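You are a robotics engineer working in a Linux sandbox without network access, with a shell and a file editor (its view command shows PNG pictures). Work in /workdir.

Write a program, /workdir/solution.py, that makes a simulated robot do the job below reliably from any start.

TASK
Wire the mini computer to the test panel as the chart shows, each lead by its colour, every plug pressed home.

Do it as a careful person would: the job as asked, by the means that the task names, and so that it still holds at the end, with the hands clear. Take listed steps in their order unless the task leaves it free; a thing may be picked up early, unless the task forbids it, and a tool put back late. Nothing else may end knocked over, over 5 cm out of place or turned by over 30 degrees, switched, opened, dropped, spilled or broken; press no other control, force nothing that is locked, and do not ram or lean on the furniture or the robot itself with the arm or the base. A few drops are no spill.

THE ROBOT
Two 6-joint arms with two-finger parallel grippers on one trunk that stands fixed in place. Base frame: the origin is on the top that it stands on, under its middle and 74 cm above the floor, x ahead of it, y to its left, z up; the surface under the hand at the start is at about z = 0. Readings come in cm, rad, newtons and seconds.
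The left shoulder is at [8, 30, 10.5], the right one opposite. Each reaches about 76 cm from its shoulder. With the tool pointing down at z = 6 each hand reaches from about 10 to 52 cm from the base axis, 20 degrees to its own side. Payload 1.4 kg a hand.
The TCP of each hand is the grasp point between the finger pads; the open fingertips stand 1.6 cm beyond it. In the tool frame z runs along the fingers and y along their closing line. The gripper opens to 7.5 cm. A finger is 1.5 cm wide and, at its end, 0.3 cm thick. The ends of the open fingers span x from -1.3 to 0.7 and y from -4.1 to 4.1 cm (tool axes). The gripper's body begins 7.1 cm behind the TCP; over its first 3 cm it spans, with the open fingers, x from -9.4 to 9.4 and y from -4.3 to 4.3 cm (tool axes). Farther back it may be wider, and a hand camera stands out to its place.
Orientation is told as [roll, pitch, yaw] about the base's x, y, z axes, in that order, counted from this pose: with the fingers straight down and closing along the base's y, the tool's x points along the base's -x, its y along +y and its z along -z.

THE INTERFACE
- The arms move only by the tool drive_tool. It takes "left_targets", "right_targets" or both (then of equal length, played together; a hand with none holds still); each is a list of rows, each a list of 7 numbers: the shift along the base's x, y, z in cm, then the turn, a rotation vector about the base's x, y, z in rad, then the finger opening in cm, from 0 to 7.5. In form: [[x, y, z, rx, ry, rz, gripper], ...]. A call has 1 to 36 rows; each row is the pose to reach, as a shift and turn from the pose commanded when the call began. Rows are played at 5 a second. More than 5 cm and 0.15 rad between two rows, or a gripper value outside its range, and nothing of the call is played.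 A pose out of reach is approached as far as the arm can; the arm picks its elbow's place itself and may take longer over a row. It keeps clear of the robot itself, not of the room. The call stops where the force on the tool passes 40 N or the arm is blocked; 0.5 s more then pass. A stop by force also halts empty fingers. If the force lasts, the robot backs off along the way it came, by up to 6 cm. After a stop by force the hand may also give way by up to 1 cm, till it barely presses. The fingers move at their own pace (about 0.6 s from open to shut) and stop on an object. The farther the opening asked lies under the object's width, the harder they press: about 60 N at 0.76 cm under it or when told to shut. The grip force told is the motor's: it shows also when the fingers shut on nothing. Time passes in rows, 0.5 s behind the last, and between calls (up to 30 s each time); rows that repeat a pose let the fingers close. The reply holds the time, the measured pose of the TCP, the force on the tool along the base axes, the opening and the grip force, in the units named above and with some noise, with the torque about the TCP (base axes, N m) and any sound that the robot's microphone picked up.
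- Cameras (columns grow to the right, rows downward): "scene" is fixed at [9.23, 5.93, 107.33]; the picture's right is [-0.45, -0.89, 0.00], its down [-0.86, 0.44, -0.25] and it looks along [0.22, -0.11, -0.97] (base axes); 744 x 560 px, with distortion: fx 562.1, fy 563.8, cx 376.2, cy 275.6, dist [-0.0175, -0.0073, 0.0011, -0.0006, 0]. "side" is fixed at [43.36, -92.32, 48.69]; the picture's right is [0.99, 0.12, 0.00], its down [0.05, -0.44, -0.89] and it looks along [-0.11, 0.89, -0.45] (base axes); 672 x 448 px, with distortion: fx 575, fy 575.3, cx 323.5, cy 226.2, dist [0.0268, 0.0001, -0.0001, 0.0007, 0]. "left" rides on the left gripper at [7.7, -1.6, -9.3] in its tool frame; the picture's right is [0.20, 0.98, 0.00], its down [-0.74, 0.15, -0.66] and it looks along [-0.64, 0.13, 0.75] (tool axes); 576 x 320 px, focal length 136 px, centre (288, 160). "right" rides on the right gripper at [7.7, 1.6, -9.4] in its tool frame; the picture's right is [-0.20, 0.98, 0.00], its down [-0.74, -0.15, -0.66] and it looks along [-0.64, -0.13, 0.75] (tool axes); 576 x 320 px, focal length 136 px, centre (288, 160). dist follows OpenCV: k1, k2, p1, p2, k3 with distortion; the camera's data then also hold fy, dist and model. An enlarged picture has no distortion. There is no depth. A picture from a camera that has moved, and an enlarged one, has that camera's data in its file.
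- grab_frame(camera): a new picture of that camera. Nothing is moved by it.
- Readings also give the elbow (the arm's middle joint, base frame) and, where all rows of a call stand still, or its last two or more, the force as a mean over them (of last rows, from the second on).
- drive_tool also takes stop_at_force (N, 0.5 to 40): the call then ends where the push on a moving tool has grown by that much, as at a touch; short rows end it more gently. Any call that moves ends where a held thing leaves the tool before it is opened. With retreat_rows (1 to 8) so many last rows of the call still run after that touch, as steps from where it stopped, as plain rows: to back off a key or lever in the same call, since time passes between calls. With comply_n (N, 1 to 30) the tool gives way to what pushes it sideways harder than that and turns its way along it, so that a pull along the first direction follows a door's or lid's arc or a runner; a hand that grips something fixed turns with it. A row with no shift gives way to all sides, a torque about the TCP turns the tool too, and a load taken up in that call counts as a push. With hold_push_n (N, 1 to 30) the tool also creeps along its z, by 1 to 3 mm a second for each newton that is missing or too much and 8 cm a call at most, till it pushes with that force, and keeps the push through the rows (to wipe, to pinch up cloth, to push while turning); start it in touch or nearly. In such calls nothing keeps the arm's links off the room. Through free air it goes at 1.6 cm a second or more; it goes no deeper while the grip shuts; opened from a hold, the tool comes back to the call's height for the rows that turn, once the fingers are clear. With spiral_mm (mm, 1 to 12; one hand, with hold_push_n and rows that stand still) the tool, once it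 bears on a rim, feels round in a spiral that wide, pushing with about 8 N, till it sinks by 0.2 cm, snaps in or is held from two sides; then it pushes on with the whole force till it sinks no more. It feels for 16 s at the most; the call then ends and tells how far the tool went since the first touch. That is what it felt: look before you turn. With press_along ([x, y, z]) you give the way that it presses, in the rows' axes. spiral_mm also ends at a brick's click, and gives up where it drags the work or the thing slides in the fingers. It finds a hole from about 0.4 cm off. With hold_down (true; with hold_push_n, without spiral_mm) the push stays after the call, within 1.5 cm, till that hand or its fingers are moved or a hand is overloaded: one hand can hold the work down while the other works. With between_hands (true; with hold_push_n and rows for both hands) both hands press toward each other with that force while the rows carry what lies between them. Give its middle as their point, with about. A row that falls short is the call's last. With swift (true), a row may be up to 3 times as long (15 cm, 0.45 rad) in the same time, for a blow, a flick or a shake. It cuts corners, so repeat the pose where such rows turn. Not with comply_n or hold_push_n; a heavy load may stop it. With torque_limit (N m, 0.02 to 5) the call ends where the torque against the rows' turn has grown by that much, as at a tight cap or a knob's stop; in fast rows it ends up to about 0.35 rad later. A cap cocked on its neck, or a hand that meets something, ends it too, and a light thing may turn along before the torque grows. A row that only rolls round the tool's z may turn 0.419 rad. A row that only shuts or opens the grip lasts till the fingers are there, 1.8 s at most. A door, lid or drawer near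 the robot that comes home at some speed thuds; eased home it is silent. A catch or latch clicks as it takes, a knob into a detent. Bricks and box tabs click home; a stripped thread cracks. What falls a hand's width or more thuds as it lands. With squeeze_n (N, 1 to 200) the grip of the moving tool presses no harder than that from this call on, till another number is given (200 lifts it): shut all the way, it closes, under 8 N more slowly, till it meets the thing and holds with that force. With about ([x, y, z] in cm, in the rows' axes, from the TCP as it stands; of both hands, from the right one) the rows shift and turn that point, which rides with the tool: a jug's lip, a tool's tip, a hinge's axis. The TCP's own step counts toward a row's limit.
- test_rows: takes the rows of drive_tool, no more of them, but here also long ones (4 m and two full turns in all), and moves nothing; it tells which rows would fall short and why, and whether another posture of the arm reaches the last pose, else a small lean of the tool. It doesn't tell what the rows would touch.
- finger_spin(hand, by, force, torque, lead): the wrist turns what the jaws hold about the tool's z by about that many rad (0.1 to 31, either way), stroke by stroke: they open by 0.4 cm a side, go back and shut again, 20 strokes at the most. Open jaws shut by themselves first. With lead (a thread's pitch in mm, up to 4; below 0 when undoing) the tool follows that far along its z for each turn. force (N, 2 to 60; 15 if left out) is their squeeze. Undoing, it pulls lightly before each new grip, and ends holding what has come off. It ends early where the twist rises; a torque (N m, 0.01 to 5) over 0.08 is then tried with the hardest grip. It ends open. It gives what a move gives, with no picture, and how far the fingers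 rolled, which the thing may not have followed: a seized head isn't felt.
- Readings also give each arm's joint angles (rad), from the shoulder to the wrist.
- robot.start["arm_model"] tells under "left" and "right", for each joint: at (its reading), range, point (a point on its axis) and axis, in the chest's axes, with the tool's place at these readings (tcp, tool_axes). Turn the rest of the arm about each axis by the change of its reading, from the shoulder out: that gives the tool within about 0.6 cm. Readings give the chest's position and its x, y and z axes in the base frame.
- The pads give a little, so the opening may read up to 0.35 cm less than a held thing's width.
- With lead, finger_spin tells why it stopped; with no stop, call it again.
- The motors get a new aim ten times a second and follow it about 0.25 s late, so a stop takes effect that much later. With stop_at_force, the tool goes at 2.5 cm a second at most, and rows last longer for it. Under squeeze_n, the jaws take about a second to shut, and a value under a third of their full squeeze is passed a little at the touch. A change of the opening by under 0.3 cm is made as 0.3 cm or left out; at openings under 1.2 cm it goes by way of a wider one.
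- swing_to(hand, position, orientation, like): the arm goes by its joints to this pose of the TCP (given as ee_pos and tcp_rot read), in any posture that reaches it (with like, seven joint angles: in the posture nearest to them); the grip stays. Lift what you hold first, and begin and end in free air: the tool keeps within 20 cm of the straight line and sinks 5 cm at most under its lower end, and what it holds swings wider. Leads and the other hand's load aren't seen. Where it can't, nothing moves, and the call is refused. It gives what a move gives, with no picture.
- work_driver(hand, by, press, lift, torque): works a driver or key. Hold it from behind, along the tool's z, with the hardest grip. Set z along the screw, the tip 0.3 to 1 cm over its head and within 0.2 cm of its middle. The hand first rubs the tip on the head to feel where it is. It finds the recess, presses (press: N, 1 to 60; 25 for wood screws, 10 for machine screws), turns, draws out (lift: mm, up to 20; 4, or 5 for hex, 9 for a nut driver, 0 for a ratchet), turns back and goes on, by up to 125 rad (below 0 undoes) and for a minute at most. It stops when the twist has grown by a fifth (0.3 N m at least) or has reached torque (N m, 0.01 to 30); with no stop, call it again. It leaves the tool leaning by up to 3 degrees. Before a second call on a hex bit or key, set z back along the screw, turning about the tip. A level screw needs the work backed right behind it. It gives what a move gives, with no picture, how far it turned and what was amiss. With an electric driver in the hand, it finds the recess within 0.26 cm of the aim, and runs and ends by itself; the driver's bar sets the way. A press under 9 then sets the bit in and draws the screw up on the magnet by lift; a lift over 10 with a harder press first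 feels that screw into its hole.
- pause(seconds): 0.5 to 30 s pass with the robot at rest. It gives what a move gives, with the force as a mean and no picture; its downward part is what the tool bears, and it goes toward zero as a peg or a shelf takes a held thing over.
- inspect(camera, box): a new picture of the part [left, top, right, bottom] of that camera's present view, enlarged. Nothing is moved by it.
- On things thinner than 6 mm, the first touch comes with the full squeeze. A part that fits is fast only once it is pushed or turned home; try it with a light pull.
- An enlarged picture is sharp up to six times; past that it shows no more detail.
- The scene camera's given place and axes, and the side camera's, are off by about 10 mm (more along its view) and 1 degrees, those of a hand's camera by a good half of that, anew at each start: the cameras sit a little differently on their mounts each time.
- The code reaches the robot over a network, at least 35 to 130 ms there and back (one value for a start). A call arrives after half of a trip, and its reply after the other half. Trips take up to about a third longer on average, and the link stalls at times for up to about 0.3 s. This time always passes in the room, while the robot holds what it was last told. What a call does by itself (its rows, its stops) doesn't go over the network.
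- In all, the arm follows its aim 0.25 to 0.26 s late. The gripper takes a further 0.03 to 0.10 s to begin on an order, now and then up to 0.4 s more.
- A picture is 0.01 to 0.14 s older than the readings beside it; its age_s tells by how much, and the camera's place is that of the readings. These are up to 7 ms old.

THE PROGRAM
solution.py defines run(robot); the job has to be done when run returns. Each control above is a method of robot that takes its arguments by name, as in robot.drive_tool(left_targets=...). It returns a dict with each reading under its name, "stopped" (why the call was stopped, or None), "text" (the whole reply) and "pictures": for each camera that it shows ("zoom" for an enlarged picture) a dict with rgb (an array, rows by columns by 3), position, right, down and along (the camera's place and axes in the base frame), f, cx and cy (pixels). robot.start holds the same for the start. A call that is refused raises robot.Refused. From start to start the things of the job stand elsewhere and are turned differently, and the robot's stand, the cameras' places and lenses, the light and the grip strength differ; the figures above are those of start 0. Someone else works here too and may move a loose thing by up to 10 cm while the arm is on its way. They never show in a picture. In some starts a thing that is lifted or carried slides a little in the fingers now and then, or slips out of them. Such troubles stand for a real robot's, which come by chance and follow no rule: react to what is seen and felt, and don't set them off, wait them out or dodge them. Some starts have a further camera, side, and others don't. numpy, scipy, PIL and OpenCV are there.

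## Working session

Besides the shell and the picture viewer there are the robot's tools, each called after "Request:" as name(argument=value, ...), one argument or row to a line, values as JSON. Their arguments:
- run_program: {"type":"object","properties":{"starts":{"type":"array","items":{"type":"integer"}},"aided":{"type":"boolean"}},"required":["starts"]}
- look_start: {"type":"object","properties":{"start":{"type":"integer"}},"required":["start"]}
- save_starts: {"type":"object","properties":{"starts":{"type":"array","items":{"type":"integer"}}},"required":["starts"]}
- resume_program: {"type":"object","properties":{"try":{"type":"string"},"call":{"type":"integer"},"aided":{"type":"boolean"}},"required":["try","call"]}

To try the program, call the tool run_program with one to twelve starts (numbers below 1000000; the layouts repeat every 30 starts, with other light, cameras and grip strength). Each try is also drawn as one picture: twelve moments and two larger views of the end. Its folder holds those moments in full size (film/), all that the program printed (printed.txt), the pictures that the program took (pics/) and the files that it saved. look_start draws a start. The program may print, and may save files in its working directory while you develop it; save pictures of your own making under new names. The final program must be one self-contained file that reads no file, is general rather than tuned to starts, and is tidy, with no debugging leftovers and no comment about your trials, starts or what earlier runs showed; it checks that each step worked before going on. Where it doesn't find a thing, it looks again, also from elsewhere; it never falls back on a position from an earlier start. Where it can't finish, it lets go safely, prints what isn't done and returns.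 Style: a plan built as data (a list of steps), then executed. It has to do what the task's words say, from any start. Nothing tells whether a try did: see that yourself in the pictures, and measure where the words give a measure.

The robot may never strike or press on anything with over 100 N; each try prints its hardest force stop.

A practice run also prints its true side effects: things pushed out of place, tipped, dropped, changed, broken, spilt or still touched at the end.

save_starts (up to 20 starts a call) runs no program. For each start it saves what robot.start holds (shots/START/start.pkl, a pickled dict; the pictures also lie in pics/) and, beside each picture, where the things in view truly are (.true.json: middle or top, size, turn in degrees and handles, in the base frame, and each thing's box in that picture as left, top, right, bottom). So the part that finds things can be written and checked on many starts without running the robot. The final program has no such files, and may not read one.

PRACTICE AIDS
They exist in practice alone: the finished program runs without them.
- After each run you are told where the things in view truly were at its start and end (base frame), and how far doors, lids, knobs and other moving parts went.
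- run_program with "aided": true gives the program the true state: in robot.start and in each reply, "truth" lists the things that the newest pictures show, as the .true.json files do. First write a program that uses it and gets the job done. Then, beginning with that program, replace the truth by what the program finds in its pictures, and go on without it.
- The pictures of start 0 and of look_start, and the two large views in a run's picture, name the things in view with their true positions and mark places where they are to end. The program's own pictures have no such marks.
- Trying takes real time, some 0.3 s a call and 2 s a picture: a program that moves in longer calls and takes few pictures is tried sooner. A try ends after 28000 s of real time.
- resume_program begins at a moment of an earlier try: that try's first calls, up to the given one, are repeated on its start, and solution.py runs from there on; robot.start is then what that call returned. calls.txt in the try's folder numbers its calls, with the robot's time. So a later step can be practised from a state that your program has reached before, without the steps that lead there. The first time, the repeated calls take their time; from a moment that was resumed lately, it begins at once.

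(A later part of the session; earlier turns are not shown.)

```bash
cd /workdir; cat src/c_plug.py src/d_face.py
```

```text
# ---------------------------------------------------------------- the plugs

BODY_LENGTH, BOOT_LENGTH, CORD = 3.1, 1.1, .54
MIDDLE = np.array([-BODY_LENGTH / 2, 0, 0])


def disc(x, radius):
    angles = np.arange(32) * np.pi / 16
    return np.c_[np.full(32, x), radius * np.cos(angles), radius * np.sin(angles)]


class Plug:
    """A plug's shape. Its frame lies in the front of the body, x towards the tip and z up."""

    def __init__(self, colour, width, height, tip, round_tip=False):
        self.colour, self.width, self.height, self.tip_length = colour, width, height, tip[0]
        signs = np.array([[i, j, k] for i in (-1, 1) for j in (-1, 1) for k in (-1, 1)], float)
        corner = unit(np.array([c for c in np.ndindex(5, 5, 5) if max(c) == 4 and sum(c) % 2 == 0], float))
        body = ((np.array([BODY_LENGTH, width, height]) / 2 + .25 * (corner - 1)) * signs[:, None]).reshape(-1, 3)
        metal = np.r_[disc(0, tip[1] / 2), disc(tip[0], tip[1] / 2)] if round_tip else (signs + [1, 0, 0]) * tip / 2
        rear = -BODY_LENGTH - BOOT_LENGTH
        self.parts = [body - [BODY_LENGTH / 2, 0, 0], metal, np.r_[disc(-BODY_LENGTH, .42), disc(rear, CORD / 2)],
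                      np.r_[disc(rear, CORD / 2), disc(rear - 1.5, CORD / 2)]]

    def likeness(self, view):
        """How much each pixel looks like this plug's body, and how little like the mat."""
        red, green, blue = view.shades()
        grey = np.clip(np.minimum.reduce([(red - blue - .06) / .26, (1 - red + blue) / .25,
                                          (.25 - green + (red + blue) / 2) / .15]), 0, 1)
        if self.colour == 'white':
            pale = grey * np.clip((red + .75) / .3, 0, 1)
            wide = np.clip((cv2.blur(pale, (int(.45 * view.focal),) * 2) - .3) / .25, 0, 1)
            own = pale * np.maximum((red - .15 * wide) / .45, .75 * (1 - wide))
        else:
            own = {'black': np.minimum(grey, (-blue - .35) / .4),
                   'red': (red - green - .3) / .8,
                   'green': (green - (red + blue) / 2 - .1) / .5,
                   'yellow': np.minimum(((red + green) / 2 - blue - .6) / .8, (1 - red + green) / .3)}[self.colour]
        return np.clip(own, 0, 1), np.clip((red - blue) / .35, 0, 1)

    def outline(self, view, pose, step):
        behind = inverse(pose)[0, 3] < 0
        columns = outline(view, self.parts, pose, step, [[2, 3] if behind else [1, 2], [0], [0, 3], []])
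        return [column[columns[0] < 3] for column in columns]

    def fit(self, view, guess, prior, reaches):
        """The plug's pose in the camera, from its edges, and the share of the body's outline that agrees."""
        own, off_mat = self.likeness(view)
        middle = frame(MIDDLE)
        pose, share = guess, 0.
        for reach in reaches:
            part, points, pixels, normals = self.outline(view, pose, 3)
            seen, found = pixels.copy(), np.zeros(len(pixels), bool)
            for like, chosen in ((own, part != 1), (off_mat, part == 1)):
                seen[chosen], found[chosen] = find_edges(view, like, pixels[chosen], normals[chosen], reach)
            if found.sum() < 10:
                return guess, 0.

            def moved(x):
                return guess @ middle @ twist(x) @ inverse(middle)

            x, misfit, _ = solve(lambda x: ((view.project(apply(moved(x), points[found])) - seen[found])
                                            * normals[found]).sum(1) / .7, prior)
            pose = moved(x)
            share = ((np.abs(misfit) < 1.2) & (part[found] != 1)).sum() / max((part != 1).sum(), 1)
        return pose, share

    def note(self, view, pose, share):  #dev
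        NOTE('plug %s %.2f' % (self.colour, share), view, self.outline(view, pose, 3)[2])  #dev

    def match(self, top, own, place, yaws, heights):
        """The best match in an overhead view, of a plug lying near this place: score and pose."""
        cell = (top.pose[2, 3] - self.height / 2) / top.focal
        half = int(6.5 / cell)
        spot = np.round(top.project(apply(inverse(top.pose), [*place, self.height / 2]))).astype(int)
        blank = View(np.zeros((2 * half + 1, 2 * half + 1, 3)), top.focal, top.centre - spot + half, top.pose)
        slack = int(2.2 / cell)
        size = (2 * (half + slack) + 1,) * 2
        signed = np.pad((2 * own - 1) * (top.hidden < .5), 1).astype(np.float32)
        window = cv2.getRectSubPix(signed, size, tuple(spot + 1.))
        best = (-1., None)
        for z in heights:
            scale = (top.pose[2, 3] - z) / (top.pose[2, 3] - self.height / 2)
            centre = top.pose[:3, 3] + scale * (np.array([*place, self.height / 2]) - top.pose[:3, 3])
            for yaw in yaws:
                pose = level(centre, yaw) @ frame(-MIDDLE)
                masks = np.zeros((4, *blank.hidden.shape), np.uint8)
                for mask, points in zip(masks, self.parts):
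                    corners = hull(blank, apply(inverse(top.pose) @ pose, points))[1]
                    corners -= .5 * unit(corners - corners.mean(0))
                    cv2.fillConvexPoly(mask, np.round(corners * 8).astype(np.int32), 1, shift=3)
                solid = masks[0] | masks[2]
                away = cv2.distanceTransform(1 - solid, cv2.DIST_L2, 3) * cell
                free = cv2.distanceTransform(1 - (masks[1] | masks[3]), cv2.DIST_L2, 3) * cell
                rim = (away > 0) & (away < .5) & (free > .15)
                tail = masks[3] > solid
                kernel = .45 * solid / solid.sum() + .05 * tail / max(tail.sum(), 1) - .5 * rim / rim.sum()
                _, score, _, at = cv2.minMaxLoc(cv2.matchTemplate(window, kernel.astype(np.float32), cv2.TM_CCORR))
                if score > best[0]:
                    shift = (np.array(at) - slack) * [1, -1] * cell * scale
                    best = score, frame([*shift, 0]) @ pose
        return best

    def search(self, view, top):
        """Plugs of this colour in a view and its overhead picture: how sure each is, and its pose."""
        cell = (top.pose[2, 3] - self.height / 2) / top.focal
        own = self.likeness(top)[0] * (top.hidden < .5)
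        blobs = cv2.GaussianBlur(own, (0, 0), .45 / cell) - cv2.GaussianBlur(own, (0, 0), 1.6 / cell)
        for _ in range(8):
            _, strength, _, pixel = cv2.minMaxLoc(blobs)
            if strength < .2:
                return
            cv2.circle(blobs, pixel, int(3 / cell), 0, -1)
            place = top.pose[:2, 3] + (pixel - top.centre) * [cell, -cell]
            score, pose = self.match(top, own, place, np.arange(24) * np.pi / 12, [self.height / 2])
            if score > .45:
                score, pose = self.match(top, own, place, heading(pose) + np.array([-.12, 0, .12]), [self.height / 2])
                share = self.fit(view, inverse(view.pose) @ pose, [1, 1, 1, .03, .03, .1], (4, 3, 2))[1]
                yield score * min(1, share / .85), pose

    def refind(self, view, pose):
        """The pose of the plug that lies near this pose, from a close view, and how sure that is."""
        place = apply(pose, MIDDLE)
        place = place + (place - view.pose[:3, 3]) * (place[2] - self.height / 2) / (view.pose[2, 3] - place[2])
        top = view.overhead(place[:2] - 9, place[:2] + 9, self.height / 2, .08)
        score, pose = self.match(top, self.likeness(top)[0], place[:2], heading(pose) + np.arange(-3, 4) * .1,
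                                 self.height / 2 + np.arange(-1.2, 1.3, .6))
        pose, share = self.fit(view, inverse(view.pose) @ pose, [1, 1, 1, .05, .05, .1], (8, 6, 4, 3, 2, 2))
        self.note(view, pose, share)  #dev
        return view.pose @ pose, score * min(1, share / .85)

    def trace(self, top, pose):
        """Spots on the mat under this plug's cord, a centimetre apart from the boot on, each heading for the plug."""
        own = cv2.GaussianBlur(np.where(top.hidden < .5, self.likeness(top)[0], np.float32(.1)), (0, 0), 1.5)
        spot = level([*apply(pose, [-BODY_LENGTH - BOOT_LENGTH, 0, 0])[:2], 0], heading(pose))
        ahead, bends, spots, lost = np.arange(.5, 2.1, .25)[:, None] * [-1, 0, 0], np.arange(-6, 7) * .08, [], 0
        while len(spots) < 24 and lost < 4:
            options = [spot @ level([0, 0, 0], bend) for bend in bends]
            scores = top.read(own, np.array([apply(option, ahead + [0, 0, CORD / 2]) for option in options])).mean(1)
            spot = options[np.argmax(scores - .2 * bends ** 2)] @ frame([-1, 0, 0])
            spots.append(spot)
            lost = lost + 1 if scores.max() < .15 else 0
        return spots[:len(spots) - lost]

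    def refind_cord(self, view, spot):
        """The spot under the cord that runs past this spot, from a close view, and how sure that is."""
        own = np.where(view.hidden < .5, self.likeness(view)[0], np.float32(.3))
        strip = np.array([[x, y, CORD / 2] for y in (-.15, 0, .15, -.5, .5) for x in np.linspace(-1.3, 1.3, 9)])
        options = [spot @ level([0, y, 0], yaw) for y in np.arange(-2.5, 2.51, .04) for yaw in np.arange(-6, 7) * .07]
        values = view.read(own, np.array([apply(option, strip) for option in options]))
        scores = values[:, :27].mean(1) - .5 * values[:, 27:].mean(1)
        best = options[scores.argmax()]
        NOTE('cord %.2f' % scores.max(), view, view.project(apply(inverse(view.pose) @ best, strip)))  #dev
        return best, scores.max()

    def room(self, top):
        """For each pixel of an overhead picture, how far it is to anything on the mat but this lead."""
        red, green, blue = top.shades()
        own = cv2.dilate(self.likeness(top)[0], np.ones((5, 5), np.uint8))
        busy = ((red - blue > .25) | (green - (red + blue) / 2 > .25)) & (own < .5) & (top.hidden < .5)
        busy = cv2.morphologyEx(busy.astype(np.uint8), cv2.MORPH_OPEN, np.ones((3, 3), np.uint8))
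        return cv2.distanceTransform(1 - busy, cv2.DIST_L2, 3) * np.float32(top.pose[2, 3] / top.focal)


PLUGS = {plug.colour: plug for plug in (
    Plug('black', 1.15, 1.15, (.92, .55, .55), round_tip=True),
    Plug('green', 1.95, 1.1, (.9, 1.4, .45)),
    Plug('red', 1.6, 1., (1.1, 1.2, .45)),
    Plug('white', 1.6, 1., (1.1, 1.2, .45)),
    Plug('yellow', 1.45, 1.2, (1.2, 1.16, .8)))}


# ---------------------------------------------------------------- the two devices

# Left edge, right edge and advance of a capital, in 1/1409 of its height.
PLAIN = dict(A=(4, 1362, 1366), C=(104, 1381, 1479), D=(168, 1381, 1479), E=(168, 1278, 1366), H=(168, 1312, 1479),
             I=(189, 380, 569), K=(168, 1343, 1366), L=(168, 1071, 1139), N=(168, 1312, 1479), O=(97, 1495, 1593),
             P=(168, 1258, 1366), R=(168, 1384, 1479), S=(93, 1272, 1366), T=(46, 1204, 1251), U=(158, 1321, 1479),
             Y=(45, 1321, 1366))
BOLD = dict(A=(51, 1425, 1479), B=(137, 1386, 1479), D=(137, 1393, 1479), E=(137, 1286, 1366), I=(137, 432, 569),
            L=(137, 1188, 1251), N=(137, 1341, 1479), O=(84, 1507, 1593), P=(137, 1296, 1366), R=(137, 1437, 1479),
            S=(59, 1286, 1366), U=(123, 1353, 1479), V=(14, 1352, 1366), W=(2, 1931, 1933))
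KERNING = {'LY': -152, ' A': -76, 'T ': -37, 'P ': -37}
SOCKET_PITCH, FACE_TOP, CELL = 4., 3.3, .02


def typeset(word, bold):
    """Each letter of a centred word with its left and right edge, in letter heights."""
    x, letters = 0, []
    for i, letter in enumerate(word):
        left, right, advance = (BOLD if bold else PLAIN).get(letter, (0, 0, 569))
        if letter != ' ':
            letters.append((letter, np.array([x + left, x + right]) / 1409))
        x += advance + KERNING.get(word[i:i + 2], 0)
    middle = (letters[0][1][0] + letters[-1][1][1]) / 2
    return [(letter, edges - middle) for letter, edges in letters]


def glyph(letter, bold):
    image = np.zeros((200, 200), np.uint8)
    cv2.putText(image, letter, (30, 150), cv2.FONT_HERSHEY_SIMPLEX, 4, 255, 19 if bold else 12)
    x, y, width, height = cv2.boundingRect(image)
    return cv2.GaussianBlur(np.pad(image[y:y + height, x:x + width] / np.float32(255), 8), (0, 0), 1)


class Face:
    """A device's front with its labelled sockets. Its frame lies amid the sockets, x inwards and z up."""

    def __init__(self, dark, side_of_bench, half_width, bottom, label_rise, sockets):
        self.side_of_bench = side_of_bench
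        self.dark, self.half_width, self.bottom, self.sockets = dark, half_width, bottom, sockets
        self.sign = 1 if dark else -1
        self.places = {name: ((len(sockets) - 1) / 2 - i) * SOCKET_PITCH for i, name in enumerate(sockets)}
        self.corner = np.array([0, half_width + 1, FACE_TOP + .6])
        size = int((2 * half_width + 2) / CELL), int((FACE_TOP + bottom + 1.2) / CELL)
        self.ink, self.letters = np.zeros(size[::-1], np.float32), []
        for name, (tall, right, down, _, _) in sockets.items():
            for letter, edges in typeset(name, dark):
                shape = glyph(letter, dark)
                x0, x1 = (self.corner[1] - self.places[name] + right + edges * tall) / CELL
                y0, y1 = (self.corner[2] - label_rise + down + np.array([-.5, .5]) * tall) / CELL
                sx, sy = (x1 - x0) / (shape.shape[1] - 16), (y1 - y0) / (shape.shape[0] - 16)
                self.ink += cv2.warpAffine(shape, np.array([[sx, 0, x0 - 7.5 * sx], [0, sy, y0 - 7.5 * sy]]), size)
                margin = .3 * tall / CELL
                self.letters.append((int(x0 - margin), int(y0 - .7 * margin), int(x1 + margin), int(y1 + .7 * margin)))

    def socket(self, name):
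        return frame([0, self.places[name], 0])

    def point(self, column, row):
        return self.corner - np.array([0, column, row]) * CELL

    def flatten(self, view, pose, shrink, pad):
        """The face as seen squarely, and its hidden pixels."""
        cell = CELL * shrink
        homography = view.matrix @ np.c_[-pose[:3, 1:3] * cell, apply(pose, self.corner + [0, pad * cell, pad * cell])]
        return view.warp(homography, (self.ink.shape[1] // shrink + 2 * pad, self.ink.shape[0] // shrink + 2 * pad))

    def search(self, view, guess):
        """A rough pose in the camera, from the whole row of labels and sockets, and its score."""
        shrink, pad = 5, 110

        def band(image):
            return cv2.GaussianBlur(image, (0, 0), 1) - cv2.GaussianBlur(image, (0, 0), 4)

        pattern = cv2.GaussianBlur(self.ink * self.sign, (0, 0), 3)
        for name, (*_, width, height) in self.sockets.items():
            x, y = (self.corner[1] - self.places[name]) / CELL, self.corner[2] / CELL
            across, up, down = (width / 2 - .1) / CELL, (height / 2 - .1) / CELL, height / 4 / CELL
            pattern[int(y - up):int(y + down), int(x - across):int(x + across)] = -.15 if self.dark else -1
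        pattern = band(cv2.GaussianBlur(pattern, (0, 0), 3)[::shrink, ::shrink])[9:-16, 14:-14]
        sight = unit(guess[:3, :3].T @ guess[:3, 3]) * [1, 0, 1]

        def score(x):
            pose = guess @ twist(np.r_[sight * x[0], x[2], 0, x[1]])
            grey = np.log(self.flatten(view, pose, shrink, pad)[0].mean(2) + 40)
            scores = cv2.matchTemplate(np.clip(band(grey), -.3, .3), pattern, cv2.TM_CCOEFF_NORMED)
            _, value, _, (i, j) = cv2.minMaxLoc(scores)
            return value, pose @ frame(np.array([0, pad + 14 - i, pad + 9 - j]) * CELL * shrink)

        best = max((np.array([far, yaw, roll]) for far in np.arange(-7, 7.1, 1.) for yaw in (-.2, -.1, 0, .1, .2)
                    for roll in (-.06, 0, .06)), key=lambda x: score(x)[0])
        for size in (1, 1, .5, .5, .25):
            for step in np.diag([.5, .05, .03]) * size:
                best = max((best, best - step, best + step), key=lambda x: score(x)[0])
        return score(best)

    def read_letters(self, view, pose, reach):
        """The middles of the letters that are found, on the face and in the picture."""
        pad = int(reach / CELL) + 1
        image, hidden = self.flatten(view, pose, 1, pad)
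        grey = cv2.GaussianBlur(image.mean(2), (0, 0), 1.5) * self.sign
        ink = cv2.GaussianBlur(self.ink, (0, 0), 2.3)
        points, seen = [], []
        for x0, y0, x1, y1 in self.letters:
            if hidden[y0 + pad:y1 + pad, x0 + pad:x1 + pad].max() > .5:
                continue
            scores = cv2.matchTemplate(grey[y0:y1 + 2 * pad, x0:x1 + 2 * pad], ink[y0:y1, x0:x1], cv2.TM_CCOEFF_NORMED)
            _, value, _, (i, j) = cv2.minMaxLoc(scores)
            if value > .68 and min(i, j) > 0 and max(i, j) < 2 * pad:
                column, row = (x0 + x1) / 2, (y0 + y1) / 2
                points.append(self.point(column, row))
                seen.append(self.point(column + i - pad + peak(*scores[j, i - 1:i + 2]),
                                       row + j - pad + peak(*scores[j - 1:j + 2, i])))
        return np.reshape(points, (-1, 3)), view.project(apply(pose, np.reshape(seen, (-1, 3))))

    def read_edges(self, view, pose, reach):
        """Points on the sockets' frames and the case's lower edge: on the face, in the picture, and their normals."""
        bright, unred = (0, .5, .5), (-1, 0, 0)
        rim, foot = (bright, unred) if self.dark else (unred, bright)
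        marks = [((.1, y, -self.bottom), (0, 0, -1), foot) for y in np.arange(2 - self.half_width, self.half_width - 1.9, .6)]
        for name, (*_, width, height) in self.sockets.items():
            for along in (-.3, 0, .3):
                for side in (-1, 1):
                    marks.append(((0, self.places[name] + side * width / 2, along * height), (0, side, 0), rim))
                    if side > 0 or not self.dark:
                        marks.append(((0, self.places[name] + along * width, side * height / 2), (0, 0, side), rim))
        points, normals, tints = (np.array(column, float) for column in zip(*marks))
        along, steps, i = np.cross(normals, [1, 0, 0]), np.arange(-reach - .04, reach + .041, .01), np.arange(len(points))
        grid = view.project(apply(pose, points[:, None, None] + steps[:, None, None] * normals[:, None, None]
                                  + np.linspace(-.1, .1, 7)[:, None] * along[:, None, None]))
        colour = sample(view.rgb, grid.reshape(len(points), -1, 2)).reshape(len(points), -1, 7, 3).mean(2)
        profile = (colour * tints[:, None]).sum(2)
        slope = profile[:, :-4] - profile[:, 4:]
        j = slope[:, 2:-2].argmax(1) + 2
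        found = (j > 2) & (j < slope.shape[1] - 3) & (slope[i, j] > 3) & view.clear(grid[:, len(steps) // 2, 3])
        edge = points + (steps[j + 2] + .01 * peak(slope[i, j - 1], slope[i, j], slope[i, j + 1]))[:, None] * normals
        seen = view.project(apply(pose, edge))
        way = unit(view.project(apply(pose, edge + .1 * along)) - seen)
        return points[found], seen[found], (way[:, ::-1] * [1, -1])[found]

    def fit(self, view, guess):
        """The face's pose in the camera and the number of letters that agree with it."""
        pose, count = guess, 0
        for reach in (.35, .15, .1):
            letters, seen = self.read_letters(view, pose, reach)
            if len(letters) < 4:
                return guess, 0
            points, edges, normals = (column[:0 if reach > .2 else None] for column in self.read_edges(view, pose, .8 * reach))
            scale = view.focal / np.mean(apply(pose, letters)[:, 2])

            def residual(x):
                moved = guess @ twist(x)
                return np.r_[(view.project(apply(moved, letters)) - seen).ravel() / .012,
                             ((view.project(apply(moved, points)) - edges) * normals).sum(1) / .02] / scale

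            x, misfit, _ = solve(residual, [1.5, 1.5, 1.5, .1, .03, .1])
            pose = guess @ twist(x)
            count = (np.abs(misfit[:seen.size]).reshape(-1, 2).max(1) < 3.5).sum()
        NOTE('face %d/%d' % (count, len(letters)), view, np.r_[seen, edges, view.project(apply(pose, [[0, y, 0] for y in self.places.values()]))])  #dev
        return pose, count

    def refit(self, view, guess):
        """As fit, from a guess that may be out by a centimetre."""
        shrink, pad = 3, 25
        pattern = cv2.GaussianBlur(self.ink * self.sign, (0, 0), 3)[::shrink, ::shrink]
        pattern = pattern - cv2.GaussianBlur(pattern, (0, 0), 5)
        sight = unit(guess[:3, :3].T @ (guess[:3, 3] + guess[:3, 1] * inverse(guess)[1, 3]))
        best = (-np.inf, guess)
        for far in np.arange(-1.5, 1.6, .5):
            pose = guess @ frame(sight * far)
            image, hidden = self.flatten(view, pose, shrink, pad)
            grey = cv2.GaussianBlur(np.log(image.mean(2) + 40), (0, 0), .8)
            shown = cv2.dilate(hidden, np.ones((9, 9), np.uint8)) < .5
            grey = np.clip(grey - cv2.GaussianBlur(grey, (0, 0), 5), -.3, .3) * shown
            _, value, _, (i, j) = cv2.minMaxLoc(cv2.matchTemplate(grey, pattern[:-1, :-1], cv2.TM_CCORR))
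            if value > best[0]:
                best = value, pose @ frame(np.array([0, pad - i, pad - j]) * CELL * shrink)
        return self.fit(view, best[1])


# For each socket: its label's height, offset to the right and downwards, and its frame's width and height.
COMPUTER = Face(True, 16, 10.6, 2.16, 1.879, {
    'POWER': (.587, .004, -.003, 1.028, 1.), 'VIDEO': (.715, -.026, -.005, 1.887, .9),
    'USB A': (.723, .006, .001, 1.689, .9), 'USB B': (.71, -.002, -.001, 1.689, .9),
    'LAN': (.906, -.011, .009, 1.647, 1.26)})
PANEL = Face(False, -29, 12.6, 2.13, 1.92, {
    'SUPPLY': (.572, -.015, .015, .99, 1.), 'SCREEN': (.531, -.028, .005, 1.856, .905),
    'KEYS': (.838, .024, -.003, 1.66, .91), 'DISK': (.882, .002, -.008, 1.66, .91),
    'TEST NET': (.461, -.008, -.003, 1.61, 1.26), 'SHOP NET': (.433, -.012, -.005, 1.61, 1.26)})
```

```bash
cd /workdir; cat src/e_arm.py src/g_job.py
```

```text
# ---------------------------------------------------------------- the arms

JOINTS = [0, 1, 3, 4, 5, 6]
STIFFNESS = np.array([80, 80, 80, 10.5, 10.5, 10.5])       # N m / rad
FRICTION = np.array([9, 20, -20, 16, 14, 13]) * 1e-3      # how far a joint may stick; the signs set the dither's shape
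WRIST_ROOM = 15.                                          # nearer to the shoulder's axis, the wrist meets the arm
SHAKE = np.linspace(3, 1.2, 10) * (-1) ** np.arange(10)


class Setback(Exception):
    """A step that didn't work out."""


class Chain:
    """An arm's kinematics."""

    def __init__(self, start, name):
        model, chest = start['arm_model'][name], np.array(start['chest position'])
        self.home = np.array(model['at'])[JOINTS]
        self.low, self.high = np.array(model['range'])[JOINTS].T
        self.points = np.array(model['point'])[JOINTS] + chest
        self.axes = unit(np.array(model['axis'])[JOINTS])
        self.crosses = [np.cross(np.eye(3), axis) for axis in self.axes]
        self.tool = frame(model['tcp'] + chest, squared_up(model['tool_axes']))

    def forward(self, joints):
        """The tool's pose and its Jacobian."""
        link, points, axes = np.eye(4), [], []
        for point, axis, cross, angle in zip(self.points, self.axes, self.crosses, joints - self.home):
            points.append(apply(link, point))
            axes.append(link[:3, :3] @ axis)
            spin = np.eye(3) + np.sin(angle) * cross + (1 - np.cos(angle)) * cross @ cross
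            link = link @ frame(point - spin @ point, spin)
        pose = link @ self.tool
        return pose, np.vstack([np.cross(axes, pose[:3, 3] - points).T, np.transpose(axes)])

    def backward(self, goal, joints, slack=0.):
        """The joint angles nearest to the goal, within their ranges widened by slack, and what is missed."""
        weights = np.array([1, 1, 1, 20, 20, 20.])
        for _ in range(40):
            pose, jacobian = self.forward(joints)
            error = difference(goal, pose) * weights
            if np.linalg.norm(error) < 1e-3:
                break
            jacobian = jacobian * weights[:, None]
            step = np.linalg.solve(jacobian.T @ jacobian + .05 * np.eye(6), jacobian.T @ error)
            joints = np.clip(joints + step * min(1, .4 / np.abs(step).max()), self.low - slack, self.high + slack)
        return joints, np.linalg.norm(error)

    def posture(self, goal):
        """The joint angles for this pose with the elbow up, and what is missed."""
        wrist = apply(goal, [0, 0, -16.5]) - self.points[0]
        return self.backward(goal, np.array([np.arctan2(wrist[1], wrist[0]) * self.axes[0, 2], .44, 1.33, 1.2, 1.56, 0]))

    def reaches(self, goal, margin=.07):
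        if np.linalg.norm((apply(goal, [0, 0, -12]) - self.points[0])[:2]) < WRIST_ROOM + 15 * margin:
            return False
        joints, missed = self.posture(goal)
        return missed < .05 and np.minimum(joints - self.low, self.high - joints).min() > margin


class Arm:
    """One arm with its gripper and camera."""

    def __init__(self, robot, name):
        self.robot, self.name, self.side = robot, name, 1 if name == 'left' else -1
        self.chain = Chain(robot.start, name)
        self.take(robot.start)
        self.aim, self.opening, self.trim, self.mat, self.heard = self.pose, 7.5, np.zeros(6), None, ''
        picture = robot.start['pictures'][name]
        camera = frame(picture['position'], squared_up([picture['right'], picture['down'], picture['along']]))
        self.in_camera = self.as_read = inverse(camera) @ self.pose
        self.focal, self.size = picture['f'], np.array(np.shape(picture['rgb'])[1::-1])

    def take(self, reply):
        self.reply = reply
        self.pose = frame(reply[self.name + '_ee_pos'], tool_axes(*reply[self.name + '_tcp_rot']))
        self.joints = self.chain.backward(self.pose, np.array(reply[self.name + '_joint angles'])[JOINTS], .2)[0]
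        self.gap = reply[self.name + '_finger_gap']

    def play(self, path, **options):
        """Follows a list of joint angles, one to a row; tells whether nothing stopped it."""
        self.heard = ''
        for first in range(0, len(path), 36):
            poses = [self.chain.forward(joints)[0] for joints in path[first:first + 36]]
            rows = [[*map(float, difference(pose, self.aim)), float(self.opening)] for pose in poses]
            self.take(self.robot.drive_tool(**{self.name + '_targets': rows}, **options))
            self.aim = poses[-1]
            self.heard += str(self.reply.get('heard') or '')
            LOG('  play', self.name, len(rows), 't', self.reply['t'], 'at', self.pose[:3, 3], 'err', difference(self.pose, self.aim) * [1, 1, 1, 57, 57, 57], 'F', self.reply[self.name + '_force'], 'gap', self.gap, self.heard, self.reply['stopped'] or '')  #dev
            if self.reply['stopped']:
                self.aim = self.pose
                return False
        return True

    def aimed_joints(self):
        return self.chain.backward(self.aim, self.joints, 1.)[0]

    def line(self, start, end, step=3.):
        """Joint angles from start to end, in steps that are short enough for a row."""
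        poses = [self.chain.forward(start + (end - start) * share)[0] for share in np.linspace(0, 1, 6)]
        moves = np.array([difference(b, a) for a, b in zip(poses, poses[1:])])
        count = 5 * max(np.linalg.norm(moves[:, :3], axis=1).max() / step, np.linalg.norm(moves[:, 3:], axis=1).max() / .12)
        return list(np.linspace(start, end, int(count) + 2)[1:])

    def go(self, *goals, step=3.):
        """Goes through the poses, to within a centimetre or so."""
        path = [self.aimed_joints()]
        for goal in goals:
            path += self.line(path[-1], self.chain.posture(goal)[0], step)
        if not self.play(path[1:] + path[-1:]):
            raise Setback(self.reply['stopped'])

    def ease(self, goal, learn=.7):
        """Goes to a pose close by, shakes the joints out of their friction there and learns how far the arm sags."""
        end = self.chain.posture(goal)[0] + self.trim
        path = self.line(self.aimed_joints(), end, 1.)[:-1] + [end + FRICTION * size for size in SHAKE]
        if self.play(path + [end]):
            self.trim = np.clip(self.trim + learn * (end - self.trim - self.joints), -.02, .02)

    def press(self, force, point, rows, shake=0.):
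        """Builds up a force on a line through this point without moving the tool, then lets it off."""
        start, jacobian = self.joints + self.trim, self.chain.forward(self.joints)[1]
        bend = jacobian.T @ np.r_[force, np.cross(point - self.pose[:3, 3], force)] / 100 / STIFFNESS
        path = self.line(self.aimed_joints(), start)
        path += [start + bend * min(1, (k + 1) / (rows - 3)) + FRICTION * shake * (-1) ** k for k in range(rows)]
        self.play(path + self.line(path[-1], start, 4.))
        heard = self.heard
        self.play(self.line(self.aimed_joints(), self.joints + self.trim))
        return heard + self.heard

    def grip(self, opening, **options):
        self.opening = opening
        return self.play([self.aimed_joints()] * 4, **options)

    def admits(self, *goals):
        """Whether the arm goes through these poses without meeting the robot itself."""
        path = [self.aimed_joints()]
        for goal in goals:
            path += self.line(path[-1], self.chain.posture(goal)[0], 12.)[::-3][::-1]
        rows = [[*map(float, difference(self.chain.forward(joints)[0], self.aim)), 3.] for joints in path[1:]]
        text = self.robot.test_rows(**{self.name + '_targets': rows})['text']
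        if 'fall short' in text: LOG('  test', text[:140].replace('\n', ' | '))  #dev
        return 'fall short' not in text

    def look(self, target, zoom, hidden=None):
        """A picture round this point of the base frame; what the gripper, or the given parts, cover is marked."""
        point, half = apply(self.in_camera @ inverse(self.pose), target), self.size / 2 / zoom
        middle = np.clip(self.focal * point[:2] / max(point[2], .1) + self.size / 2, half, self.size - half)
        reply = self.robot.inspect(camera=self.name, box=[int(round(edge)) for edge in (*(middle - half), *(middle + half))])
        picture = reply['pictures']['zoom']
        place = frame(picture['position'], squared_up([picture['right'], picture['down'], picture['along']]))
        self.pose = place @ self.as_read
        view = View(picture['rgb'], picture['f'], [picture['cx'] - .5, picture['cy'] - .5],
                    self.pose @ inverse(self.in_camera), self.mat)
        view.hide([apply(self.in_camera, points) for points in (finger_parts(self.gap) + [PALM] if hidden is None else hidden)], 3)
        KEEP(self, view)  #dev
        return view


# ---------------------------------------------------------------- the job

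CHART = {'black': ('POWER', 'SUPPLY'), 'green': ('VIDEO', 'SCREEN'), 'red': ('USB A', 'DISK'),
         'white': ('USB B', 'KEYS'), 'yellow': ('LAN', 'TEST NET')}
# The way that a cord takes from its socket: backwards, and towards the middle of the bench.
CORD_RUN = np.array([[-5, 0], [-8, 0], [-11, .7], [-13.5, 2], [-15.5, 4], [-17, 7], [-17.5, 10], [-17.5, 13]])


def wiring_order(hand, sockets):
    """The colours in the order in which the plugs and cords are least in each other's way."""
    costs = {}
    for first, later in itertools.permutations(sockets, 2):
        cost = .1 * (hand.side * (hand.face.places[sockets[first]] - hand.face.places[sockets[later]]) > 0)
        if later in hand.lying:
            pose = hand.lying[later][0]
            place = apply(inverse(hand.device @ hand.face.socket(sockets[first])) @ pose, MIDDLE)[:2]
            cost += np.clip(2 - np.linalg.norm(CORD_RUN * [1, -hand.side] - place, axis=1).min() / 2.5, 0, 1)
            cost += 3 * (not hand.clears(pose @ grasp_on(PLUGS[later]), 3., [sockets[first]]))
        if first in hand.lying:
            pose, top = hand.lying[first]
            beside = np.array([[x, y, 0] for x in (-2.8, -1.5) for y in np.arange(-1.6, 1.7, .2)])
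            cost += 1.5 * (top.read(PLUGS[later].likeness(top)[0], apply(pose, beside)).max() > .7)
        costs[first, later] = cost
    return min(itertools.permutations(sockets), key=lambda order: sum(costs[pair] for pair in itertools.combinations(order, 2)))


def clear_front(hand):
    """Moves away the plugs that lie too close to the device to be taken."""
    for colour, (pose, _) in sorted(hand.lying.items(), key=lambda item: item[1][0][0, 3]):
        if not hand.clears(frame([.7, 0, 0]) @ pose @ grasp_on(PLUGS[colour]), 3.):
            LOG('CLEAR', colour)  #dev
            try:
                hand.shift(PLUGS[colour], [])
            except Setback as setback:
                LOG('SETBACK', colour, setback)  #dev


def connect(hand, colour, socket):
    plug, passed = PLUGS[colour], []
    for _ in range(7):
        try:
            LOG('BEGIN', hand.name, colour, hand.reply['t'])  #dev
            pose = hand.locate(plug)[0]
            del hand.lying[colour]
            skew = hand.choose_grasp(plug, pose)
            if skew is not None and hand.pick(plug, pose, skew):
                hand.insert(plug, socket)
                LOG('DONE', colour, socket)  #dev
                return
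            LOG('SHIFT', colour)  #dev
            hand.shift(plug, passed)
        except Setback as setback:
            LOG('SETBACK', colour, socket, setback)  #dev
            if hand.held is not None and hand.gap > .5:
                hand.put_down(plug)
            hand.held = None
    LOG('FAILED', colour, socket)  #dev


def run(robot):
    begin()  #dev
    hands = [Hand(robot, 'left', COMPUTER), Hand(robot, 'right', PANEL)]
    for hand in hands:
        hand.calibrate()
        hand.find_device()
        hand.park()
    for end, hand in enumerate(hands):
        sockets = {colour: ends[end] for colour, ends in CHART.items()}
        hand.survey(list(CHART), 2)
        clear_front(hand)
        if len(hand.lying) < 5:
            hand.survey(list(CHART), 2)
        order = wiring_order(hand, sockets)
        LOG('ORDER', order)  #dev
        for colour in order:
            connect(hand, colour, sockets[colour])
        hand.park()
```

```bash
cd /workdir; cat src/f_hand.py
```

```text
# ---------------------------------------------------------------- one hand's skills

LEAN = .46              # the fingers lean forward by this much, so that they clear the case when the plug is home
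PINCH_BACK = 1.75       # a plug is pinched this far behind the front of its body
GRIP_SLACK = 1.3        # the fingers open this much wider than what they are to take
SOCKET_HEIGHT = 4.55
# Where the hand looks for plugs: x, the shift outwards, z and pitch.
LOOKOUTS = [(33, 0, 13, 0), (20, 0, 12, .15), (27, -10, 13, .1), (28, 7, 13, .1), (36, -7, 13, 0), (36, 6, 13, 0),
            (20, -15, 12, .15), (30, -20, 13, 0)]


def raised(pose, height):
    return frame([0, 0, height]) @ pose


def pinch(width, lean=LEAN, skew=0., roll=0.):
    """The tool's pose over a spot on the mat, where it holds something of this width that lies along x."""
    tool = frame([-.26, 0, .6 * abs(np.sin(lean))], tool_axes(0, -lean, 0)) @ frame([0, 0, -FINGER[0][0]])
    return level([0, 0, abs(np.sin(roll)) * width / 2], skew) @ frame(axes=turn([roll, 0, 0])) @ tool


def grasp_on(plug, skew=0.):
    """The tool's pose in the frame of a plug that it is to plug in."""
    return frame([-PINCH_BACK, 0, -plug.height / 2]) @ pinch(plug.width, LEAN, skew)


def above(tool, height):
    """The pose drawn back upwards, in the plane between the fingers."""
    across = tool[:3, 1]
    return frame(height * unit(np.array([0, 0, 1]) - across * across[2])) @ tool


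def gripper_points(opening):
    """Points on the outside of the fingers, their rail and the camera, in tool axes."""
    sections = np.array([[[x, side * (opening / 2 + outer), z] for x in (front, back) for side in (-1, 1)]
                         for z, front, back, _, outer in FINGER])
    fingers = np.linspace(sections[:-1], sections[1:], 4).reshape(-1, 3)
    body = [[x, y, z] for x, z, half in ((1, -7, 4.4), (-9.4, -6.5, 4.4), (9.4, -8, 3.5)) for y in (-half, 0, half)]
    return np.r_[fingers, body]


class Hand(Arm):
    """An arm, the device on its side and what it knows of the plugs there."""

    def __init__(self, robot, name, face):
        super().__init__(robot, name)
        self.face = face
        self.device = None          # the face's pose, set level
        self.face_pose = None       # the face's pose as the readings last had it
        self.lying = {}             # by colour: a plug's pose and the overhead picture that showed it
        self.maps = []              # the overhead pictures of the last survey
        self.seated = set()         # the sockets that have their plugs
        self.held = None            # the held plug's pose in tool axes

    # -- moving about

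    def clears(self, tool, opening, seated=None):
        """Whether the gripper at this pose stays off the device and the plugs in it."""
        x, y, z = apply(inverse(self.device) @ tool, gripper_points(opening)).T
        hits = (x > -.3) & (np.abs(y) < self.face.half_width + .7) & (z < FACE_TOP + .6)
        for socket in self.seated if seated is None else seated:
            hits |= (x > -7) & (np.abs(y - self.face.places[socket]) < 1.4) & (z < 1.2)
        return not hits.any()

    def suits(self, tool, opening, margin=.07):
        return self.clears(tool, opening) and self.chain.reaches(tool, margin) and self.chain.reaches(above(tool, 5), 0)

    def rise(self):
        if self.aim[2, 3] < 9:
            self.go(above(self.aim, 10.5 - self.aim[2, 3]))

    def park(self):
        self.rise()
        self.go(frame([26, self.side * 32, 13], tool_axes(0, 0, 0)))

    # -- looking

    def calibrate(self):
        """Measures the mat's colour and where the fingers are in the hand's camera."""
        for yaw in (1.3, 1., 1.5):
            self.go(frame([30, self.side * 30, 13], tool_axes(0, 0, 0)),
                    frame([24, self.side * 22, 11], tool_axes(0, .29, -self.side * yaw)))
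            shots = []
            for opening, zoom in ((7.5, 2.7), (2., 6.)):
                self.grip(opening)
                view = self.look(apply(self.pose, [0, 0, -.3]), zoom, [])
                self.mat = view.mat = self.mat if shots else mat_colour(view)
                shots.append((view, self.gap))
            in_camera, share = fit_fingers(shots, self.as_read)
            LOG('fingers', share, self.mat)  #dev
            if share > .55:
                self.in_camera = in_camera
                return
        raise Setback('the fingers are not to be made out')

    def find_device(self):
        """Finds the row of sockets by its labels."""
        self.opening = 7.5
        for x, shift in ((33, 0), (30, -8), (30, 6), (26, 0)):
            y = self.face.side_of_bench + self.side * shift
            self.go(frame([x, y, 18], tool_axes(0, -.45, 0)))
            guess = frame([x + 8, y, SOCKET_HEIGHT])
            view = self.look(guess[:3, 3], 2.)
            pose, count = self.face.fit(view, self.face.search(view, inverse(view.pose) @ guess)[1])
            if count > .7 * len(self.face.letters):
                self.face_pose = view.pose @ pose
                upright = turn([0, 0, heading(self.face_pose)]) @ self.face_pose[:3, :3].T
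                place = self.pose[:3, 3] + upright @ (self.face_pose - self.pose)[:3, 3]
                self.device = level([*place[:2], SOCKET_HEIGHT], heading(self.face_pose))
                LOG('face', count, untwist(self.face_pose), untwist(self.device))  #dev
                return
        raise Setback('the sockets are not to be seen')

    def survey(self, colours, least=1):
        """Looks from one lookout after another, at least so many, till these plugs are found."""
        self.rise()
        self.opening, self.maps, sure = 7.5, [], dict.fromkeys(colours, .42)
        middle = (self.device[1, 3] + self.side * 36) / 2
        for colour in colours:
            self.lying.pop(colour, None)
        for x, shift, z, pitch in LOOKOUTS:
            self.go(frame([x, middle + self.side * shift, z], tool_axes(0, pitch, 0)))
            view = self.look(apply(self.pose, [4, 0, 1.6]), 1.6)
            self.maps.append(view.overhead([6, middle - 28], [50, middle + 28], .5, .1))
            marks = []  #dev
            for colour in colours:
                for score, pose in PLUGS[colour].search(view, self.maps[-1]):
                    ahead, across, _ = apply(inverse(self.device) @ pose, MIDDLE)
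                    if score > sure[colour] and (ahead < .8 or abs(across) > self.face.half_width):
                        sure[colour], self.lying[colour] = score, (pose, self.maps[-1])
                        marks += list(PLUGS[colour].outline(view, inverse(view.pose) @ pose, 2)[2])  #dev
            NOTE('survey', view, marks)  #dev
            if len(self.maps) >= least and min(sure.values()) > .6:
                break
        LOG('survey', len(self.maps), [(c, round(float(sure[c]), 2), apply(self.lying[c][0], MIDDLE)[:2].round(1).tolist(), int(np.degrees(heading(self.lying[c][0])))) for c in colours if c in self.lying])  #dev

    def locate(self, plug, least=0):
        if least or plug.colour not in self.lying:
            self.survey([plug.colour], least)
        if plug.colour not in self.lying:
            raise Setback('the plug is not to be seen')
        return self.lying[plug.colour]

    def sight_plug(self, plug, pose, zoom):
        pose, sure = plug.refind(self.look(apply(pose, MIDDLE), zoom), pose)
        LOG('lying', sure, apply(pose, MIDDLE), Rotation.from_matrix(pose[:3, :3]).as_euler('xyz', True))  #dev
        if sure < .42:
            raise Setback('the plug is not where it was')
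        return pose

    def sight_cord(self, plug, spot, zoom):
        spot, sure = plug.refind_cord(self.look(spot[:3, 3], zoom), spot)
        LOG('cord', sure, spot[:3, 3], np.degrees(heading(spot)))  #dev
        if sure < .45:
            raise Setback('the cord is not where it was')
        return spot

    # -- taking a plug

    def choose_grasp(self, plug, pose):
        """A grasp by which the plug can be plugged in, or None."""
        for skew in (0, .15, -.15, .3, -.3, .45, -.45):
            tool = pose @ grasp_on(plug, skew)
            if self.suits(tool, plug.width + GRIP_SLACK + abs(skew), .1):
                return skew
        return None

    def pick(self, plug, pose, skew):
        """Takes a plug off the mat; tells whether it was in reach after all."""
        self.rise()
        self.opening = plug.width + GRIP_SLACK + abs(skew)
        tool = pose @ grasp_on(plug, skew)
        if not self.admits(above(tool, 9), tool):
            return False
        self.go(above(tool, 9), above(tool, 4.5))
        pose = self.sight_plug(plug, pose, 3.)
        skew = self.choose_grasp(plug, pose)
        if skew is None or not self.admits(pose @ grasp_on(plug, skew)):
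            return False
        self.opening = plug.width + GRIP_SLACK + abs(skew)
        self.ease(above(pose @ grasp_on(plug, skew), 1.9))
        pose = self.sight_plug(plug, pose, 5.)
        self.ease(pose @ grasp_on(plug, skew), learn=0)
        self.close_on(plug, pose)
        LOG('skew', skew)  #dev
        self.go(above(self.aim, 6), step=2)
        return True

    def close_on(self, plug, pose):
        self.grip(0.)
        ahead = unit(self.pose[:3, :3].T @ pose[:3, 0] * [1, 0, 1])
        place = apply(inverse(self.pose) @ pose, [-PINCH_BACK, 0, 0]) * [1, 0, 1]
        self.held = frame(place, np.c_[ahead, [0, 1, 0], np.cross(ahead, [0, 1, 0])]) @ frame([PINCH_BACK, 0, 0])
        LOG('grip', self.gap - plug.width, untwist(inverse(self.held) @ inverse(grasp_on(plug))) * [1, 1, 1, 57, 57, 57])  #dev
        if abs(self.gap - plug.width + .08) > .22:
            self.let_go(max(self.gap, plug.width))
            raise Setback('the fingers did not close on the plug alone')

    def let_go(self, width):
        self.held = None
        self.grip(width + GRIP_SLACK)

    def put_down(self, plug):
        """Lays the held plug on the mat, a little way back from the device."""
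        tool = level([27, self.pose[1, 3] + self.side * 2, plug.height / 2], self.side * .6) @ grasp_on(plug)
        self.go(frame([min(0, 33 - self.aim[0, 3]), 0, 0]) @ self.aim, above(tool, 5), above(tool, 1.5))
        self.ease(above(tool, .3), learn=0)
        self.let_go(plug.width)

    # -- moving a plug by its cord

    def choose_pinch(self, plug, spots, top, passed):
        """The spot of the cord and the grasp there that are nearest to the plug and plainest."""
        room = top.read(plug.room(top), np.array([spot[:3, 3] for spot in spots]))
        options = [(.25 * i + 2 * abs(lean) + 4 * abs(skew) + 8 * abs(roll) + 5 * max(0, 1.5 - room[i]), i, lean, skew + flip, roll)
                   for i in range(2, len(spots)) if all(abs(i - other) > 1 for other in passed) for flip in (0, np.pi)
                   for lean in (0, .25, -.25) for skew in (0, .3, -.3) for roll in (0, .18, -.18, .34, -.34)]
        asked = 0
        for _, i, *angles in sorted(options):
            tool = spots[i] @ pinch(CORD, *angles)
            if self.suits(tool, CORD + GRIP_SLACK, .1):
                if self.admits(above(tool, 9), raised(tool, -.5)):
                    LOG('pinch', i, room[i], np.array(angles))  #dev
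                    return i, pinch(CORD, *angles)
                asked += 1
                if asked > 60:
                    break
        raise Setback('the lead is out of reach')

    def choose_bed(self, plug, pose, tool):
        """Where the tool has to go, with the cord, for the plug to lie free and in easy reach."""
        beds = [level([x, pose[1, 3] + self.side * out, pose[2, 3]], self.side * yaw)
                for x in np.arange(22, 33, 1.5) for out in np.arange(-10, 7, 2.) for yaw in (.6, .85, 1.1, 1.35)]
        points = np.array([apply(bed, np.arange(-5, 1.1, 1.)[:, None] * [1, 0, 0]) for bed in beds])
        room = np.min([top.read(plug.room(top), points) for top in self.maps], (0, 2))
        tools = [bed @ inverse(pose) @ tool for bed in beds]
        costs = [-min(free, 3.5) + .08 * np.linalg.norm(difference(end, tool) * [1, 1, 1, 0, 0, 6]) for free, end in zip(room, tools)]
        for i in np.argsort(costs):
            if (self.suits(beds[i] @ grasp_on(plug), plug.width + 3, .25) and self.suits(tools[i], 3.)
                    and self.admits(above(tools[i], 6), tools[i])):
                LOG('bed', apply(beds[i], MIDDLE), np.degrees(heading(beds[i])), room[i])  #dev
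                return tools[i]
        raise Setback('there is no free place for the plug')

    def shift(self, plug, passed):
        """Lifts a plug by its cord and lays it where it is easy to take; passed lists the spots tried before."""
        pose, top = self.locate(plug, 2)
        spots = plug.trace(top, pose)
        NOTE('trace', top, top.project(apply(inverse(top.pose), np.array([s[:3, 3] for s in spots] or [[0, 0, 0]]))))  #dev
        if len(spots) < 3:
            raise Setback('the cord is not to be seen')
        i, grasp = self.choose_pinch(plug, spots, top, passed)
        passed.append(i)
        spot = spots[i]
        end = self.choose_bed(plug, pose, spot @ grasp)
        self.opening = CORD + GRIP_SLACK
        self.go(above(spot @ grasp, 9), above(spot @ grasp, 4.5))
        spot = self.sight_cord(plug, spot, 3.)
        self.ease(above(spot @ grasp, 1.7))
        spot = self.sight_cord(plug, spot, 5.)
        for depth in (.3, .8):
            self.ease(raised(spot @ grasp, -depth), learn=0)
            self.grip(0.)
            LOG('cord grip', self.gap, self.pose[2, 3] - (spot @ grasp)[2, 3])  #dev
            if .15 < self.gap < .8:
                break
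            self.let_go(max(self.gap, CORD))
        else:
            raise Setback('the fingers did not close on the cord alone')
        height = min(5 + .4 * i, 10)
        self.go(above(self.aim, height), raised(end, height), raised(end, 1), step=2)
        LOG('laid', self.gap)  #dev
        self.let_go(CORD)
        del self.lying[plug.colour]

    # -- plugging in

    def measure_held(self, plug):
        """Measures how the plug sits between the fingers."""
        near = finger_parts(self.gap)[3:] if inverse(self.in_camera)[1, 3] < 0 else finger_parts(self.gap)[:3]
        view = self.look(apply(self.pose @ self.held, MIDDLE), 6., near)
        pose, share = plug.fit(view, self.in_camera @ self.held, [.1, .01, .1, .01, .015, .01], (12, 8, 5, 3, 2, 2))
        plug.note(view, pose, share)  #dev
        LOG('held', share, untwist(inverse(self.held) @ inverse(self.in_camera) @ pose) * [1, 1, 1, 57, 57, 57])  #dev
        self.held = inverse(self.in_camera) @ pose

    def sight_socket(self, plug, socket):
        view = self.look(apply(self.face_pose @ self.face.socket(socket), [0, 0, .8]), 2.6)
        view.hide([apply(self.in_camera @ self.held, points) for points in plug.parts], 2)
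        pose, count = self.face.refit(view, inverse(view.pose) @ self.face_pose)
        if count < 5:
            raise Setback('the labels are not to be seen')
        self.face_pose = view.pose @ pose
        LOG('sight', count)  #dev

    def tip(self, plug, socket):
        """Where the held plug's tip is in the socket's frame."""
        tip = untwist(inverse(self.face_pose @ self.face.socket(socket)) @ self.pose @ self.held @ frame([plug.tip_length, 0, 0]))
        LOG('tip', tip * [1, 1, 1, 57, 57, 57])  #dev
        return tip[:3]

    def at_socket(self, plug, socket, depth):
        return self.face_pose @ self.face.socket(socket) @ frame([depth - plug.tip_length, 0, 0]) @ inverse(self.held)

    def push(self, socket, newtons, rows, shake=0.):
        mouth = self.face_pose @ self.face.socket(socket)
        return self.press(newtons * mouth[:3, 0], mouth[:3, 3], rows, shake)

    def insert(self, plug, socket):
        back = frame([min(0, 30 - self.aim[0, 3]), 0, 0]) @ self.aim
        self.go(back, raised(self.at_socket(plug, socket, -7), 2.5))
        self.measure_held(plug)
        self.go(self.at_socket(plug, socket, -2.5))
        self.sight_socket(plug, socket)
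        for _ in range(4):
            self.ease(self.at_socket(plug, socket, -.8))
            self.sight_socket(plug, socket)
            for _ in range(3):
                if np.abs(self.tip(plug, socket)[1:]).max() < .12:
                    break
                self.ease(self.at_socket(plug, socket, -.8))
            self.ease(self.at_socket(plug, socket, .1), learn=0)
            if np.abs(self.tip(plug, socket)[1:]).max() > .2:
                continue
            self.push(socket, 6, 8, 1.)
            self.tip(plug, socket)  #dev
            for _ in range(2):
                heard = self.push(socket, 28, 12)
                self.tip(plug, socket)  #dev
                if 'snap' not in heard:
                    self.measure_held(plug)
                    self.sight_socket(plug, socket)
                depth = self.tip(plug, socket)[0]
                if 'snap' in heard or depth > plug.tip_length - .15:
                    self.let_go(plug.width)
                    self.seated.add(socket)
                    self.go(frame([-1, 0, 3]) @ self.aim, frame([-2, 0, 6]) @ self.aim)
                    return
                if depth < .25:
                    break
        raise Setback('the plug does not go in')
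```

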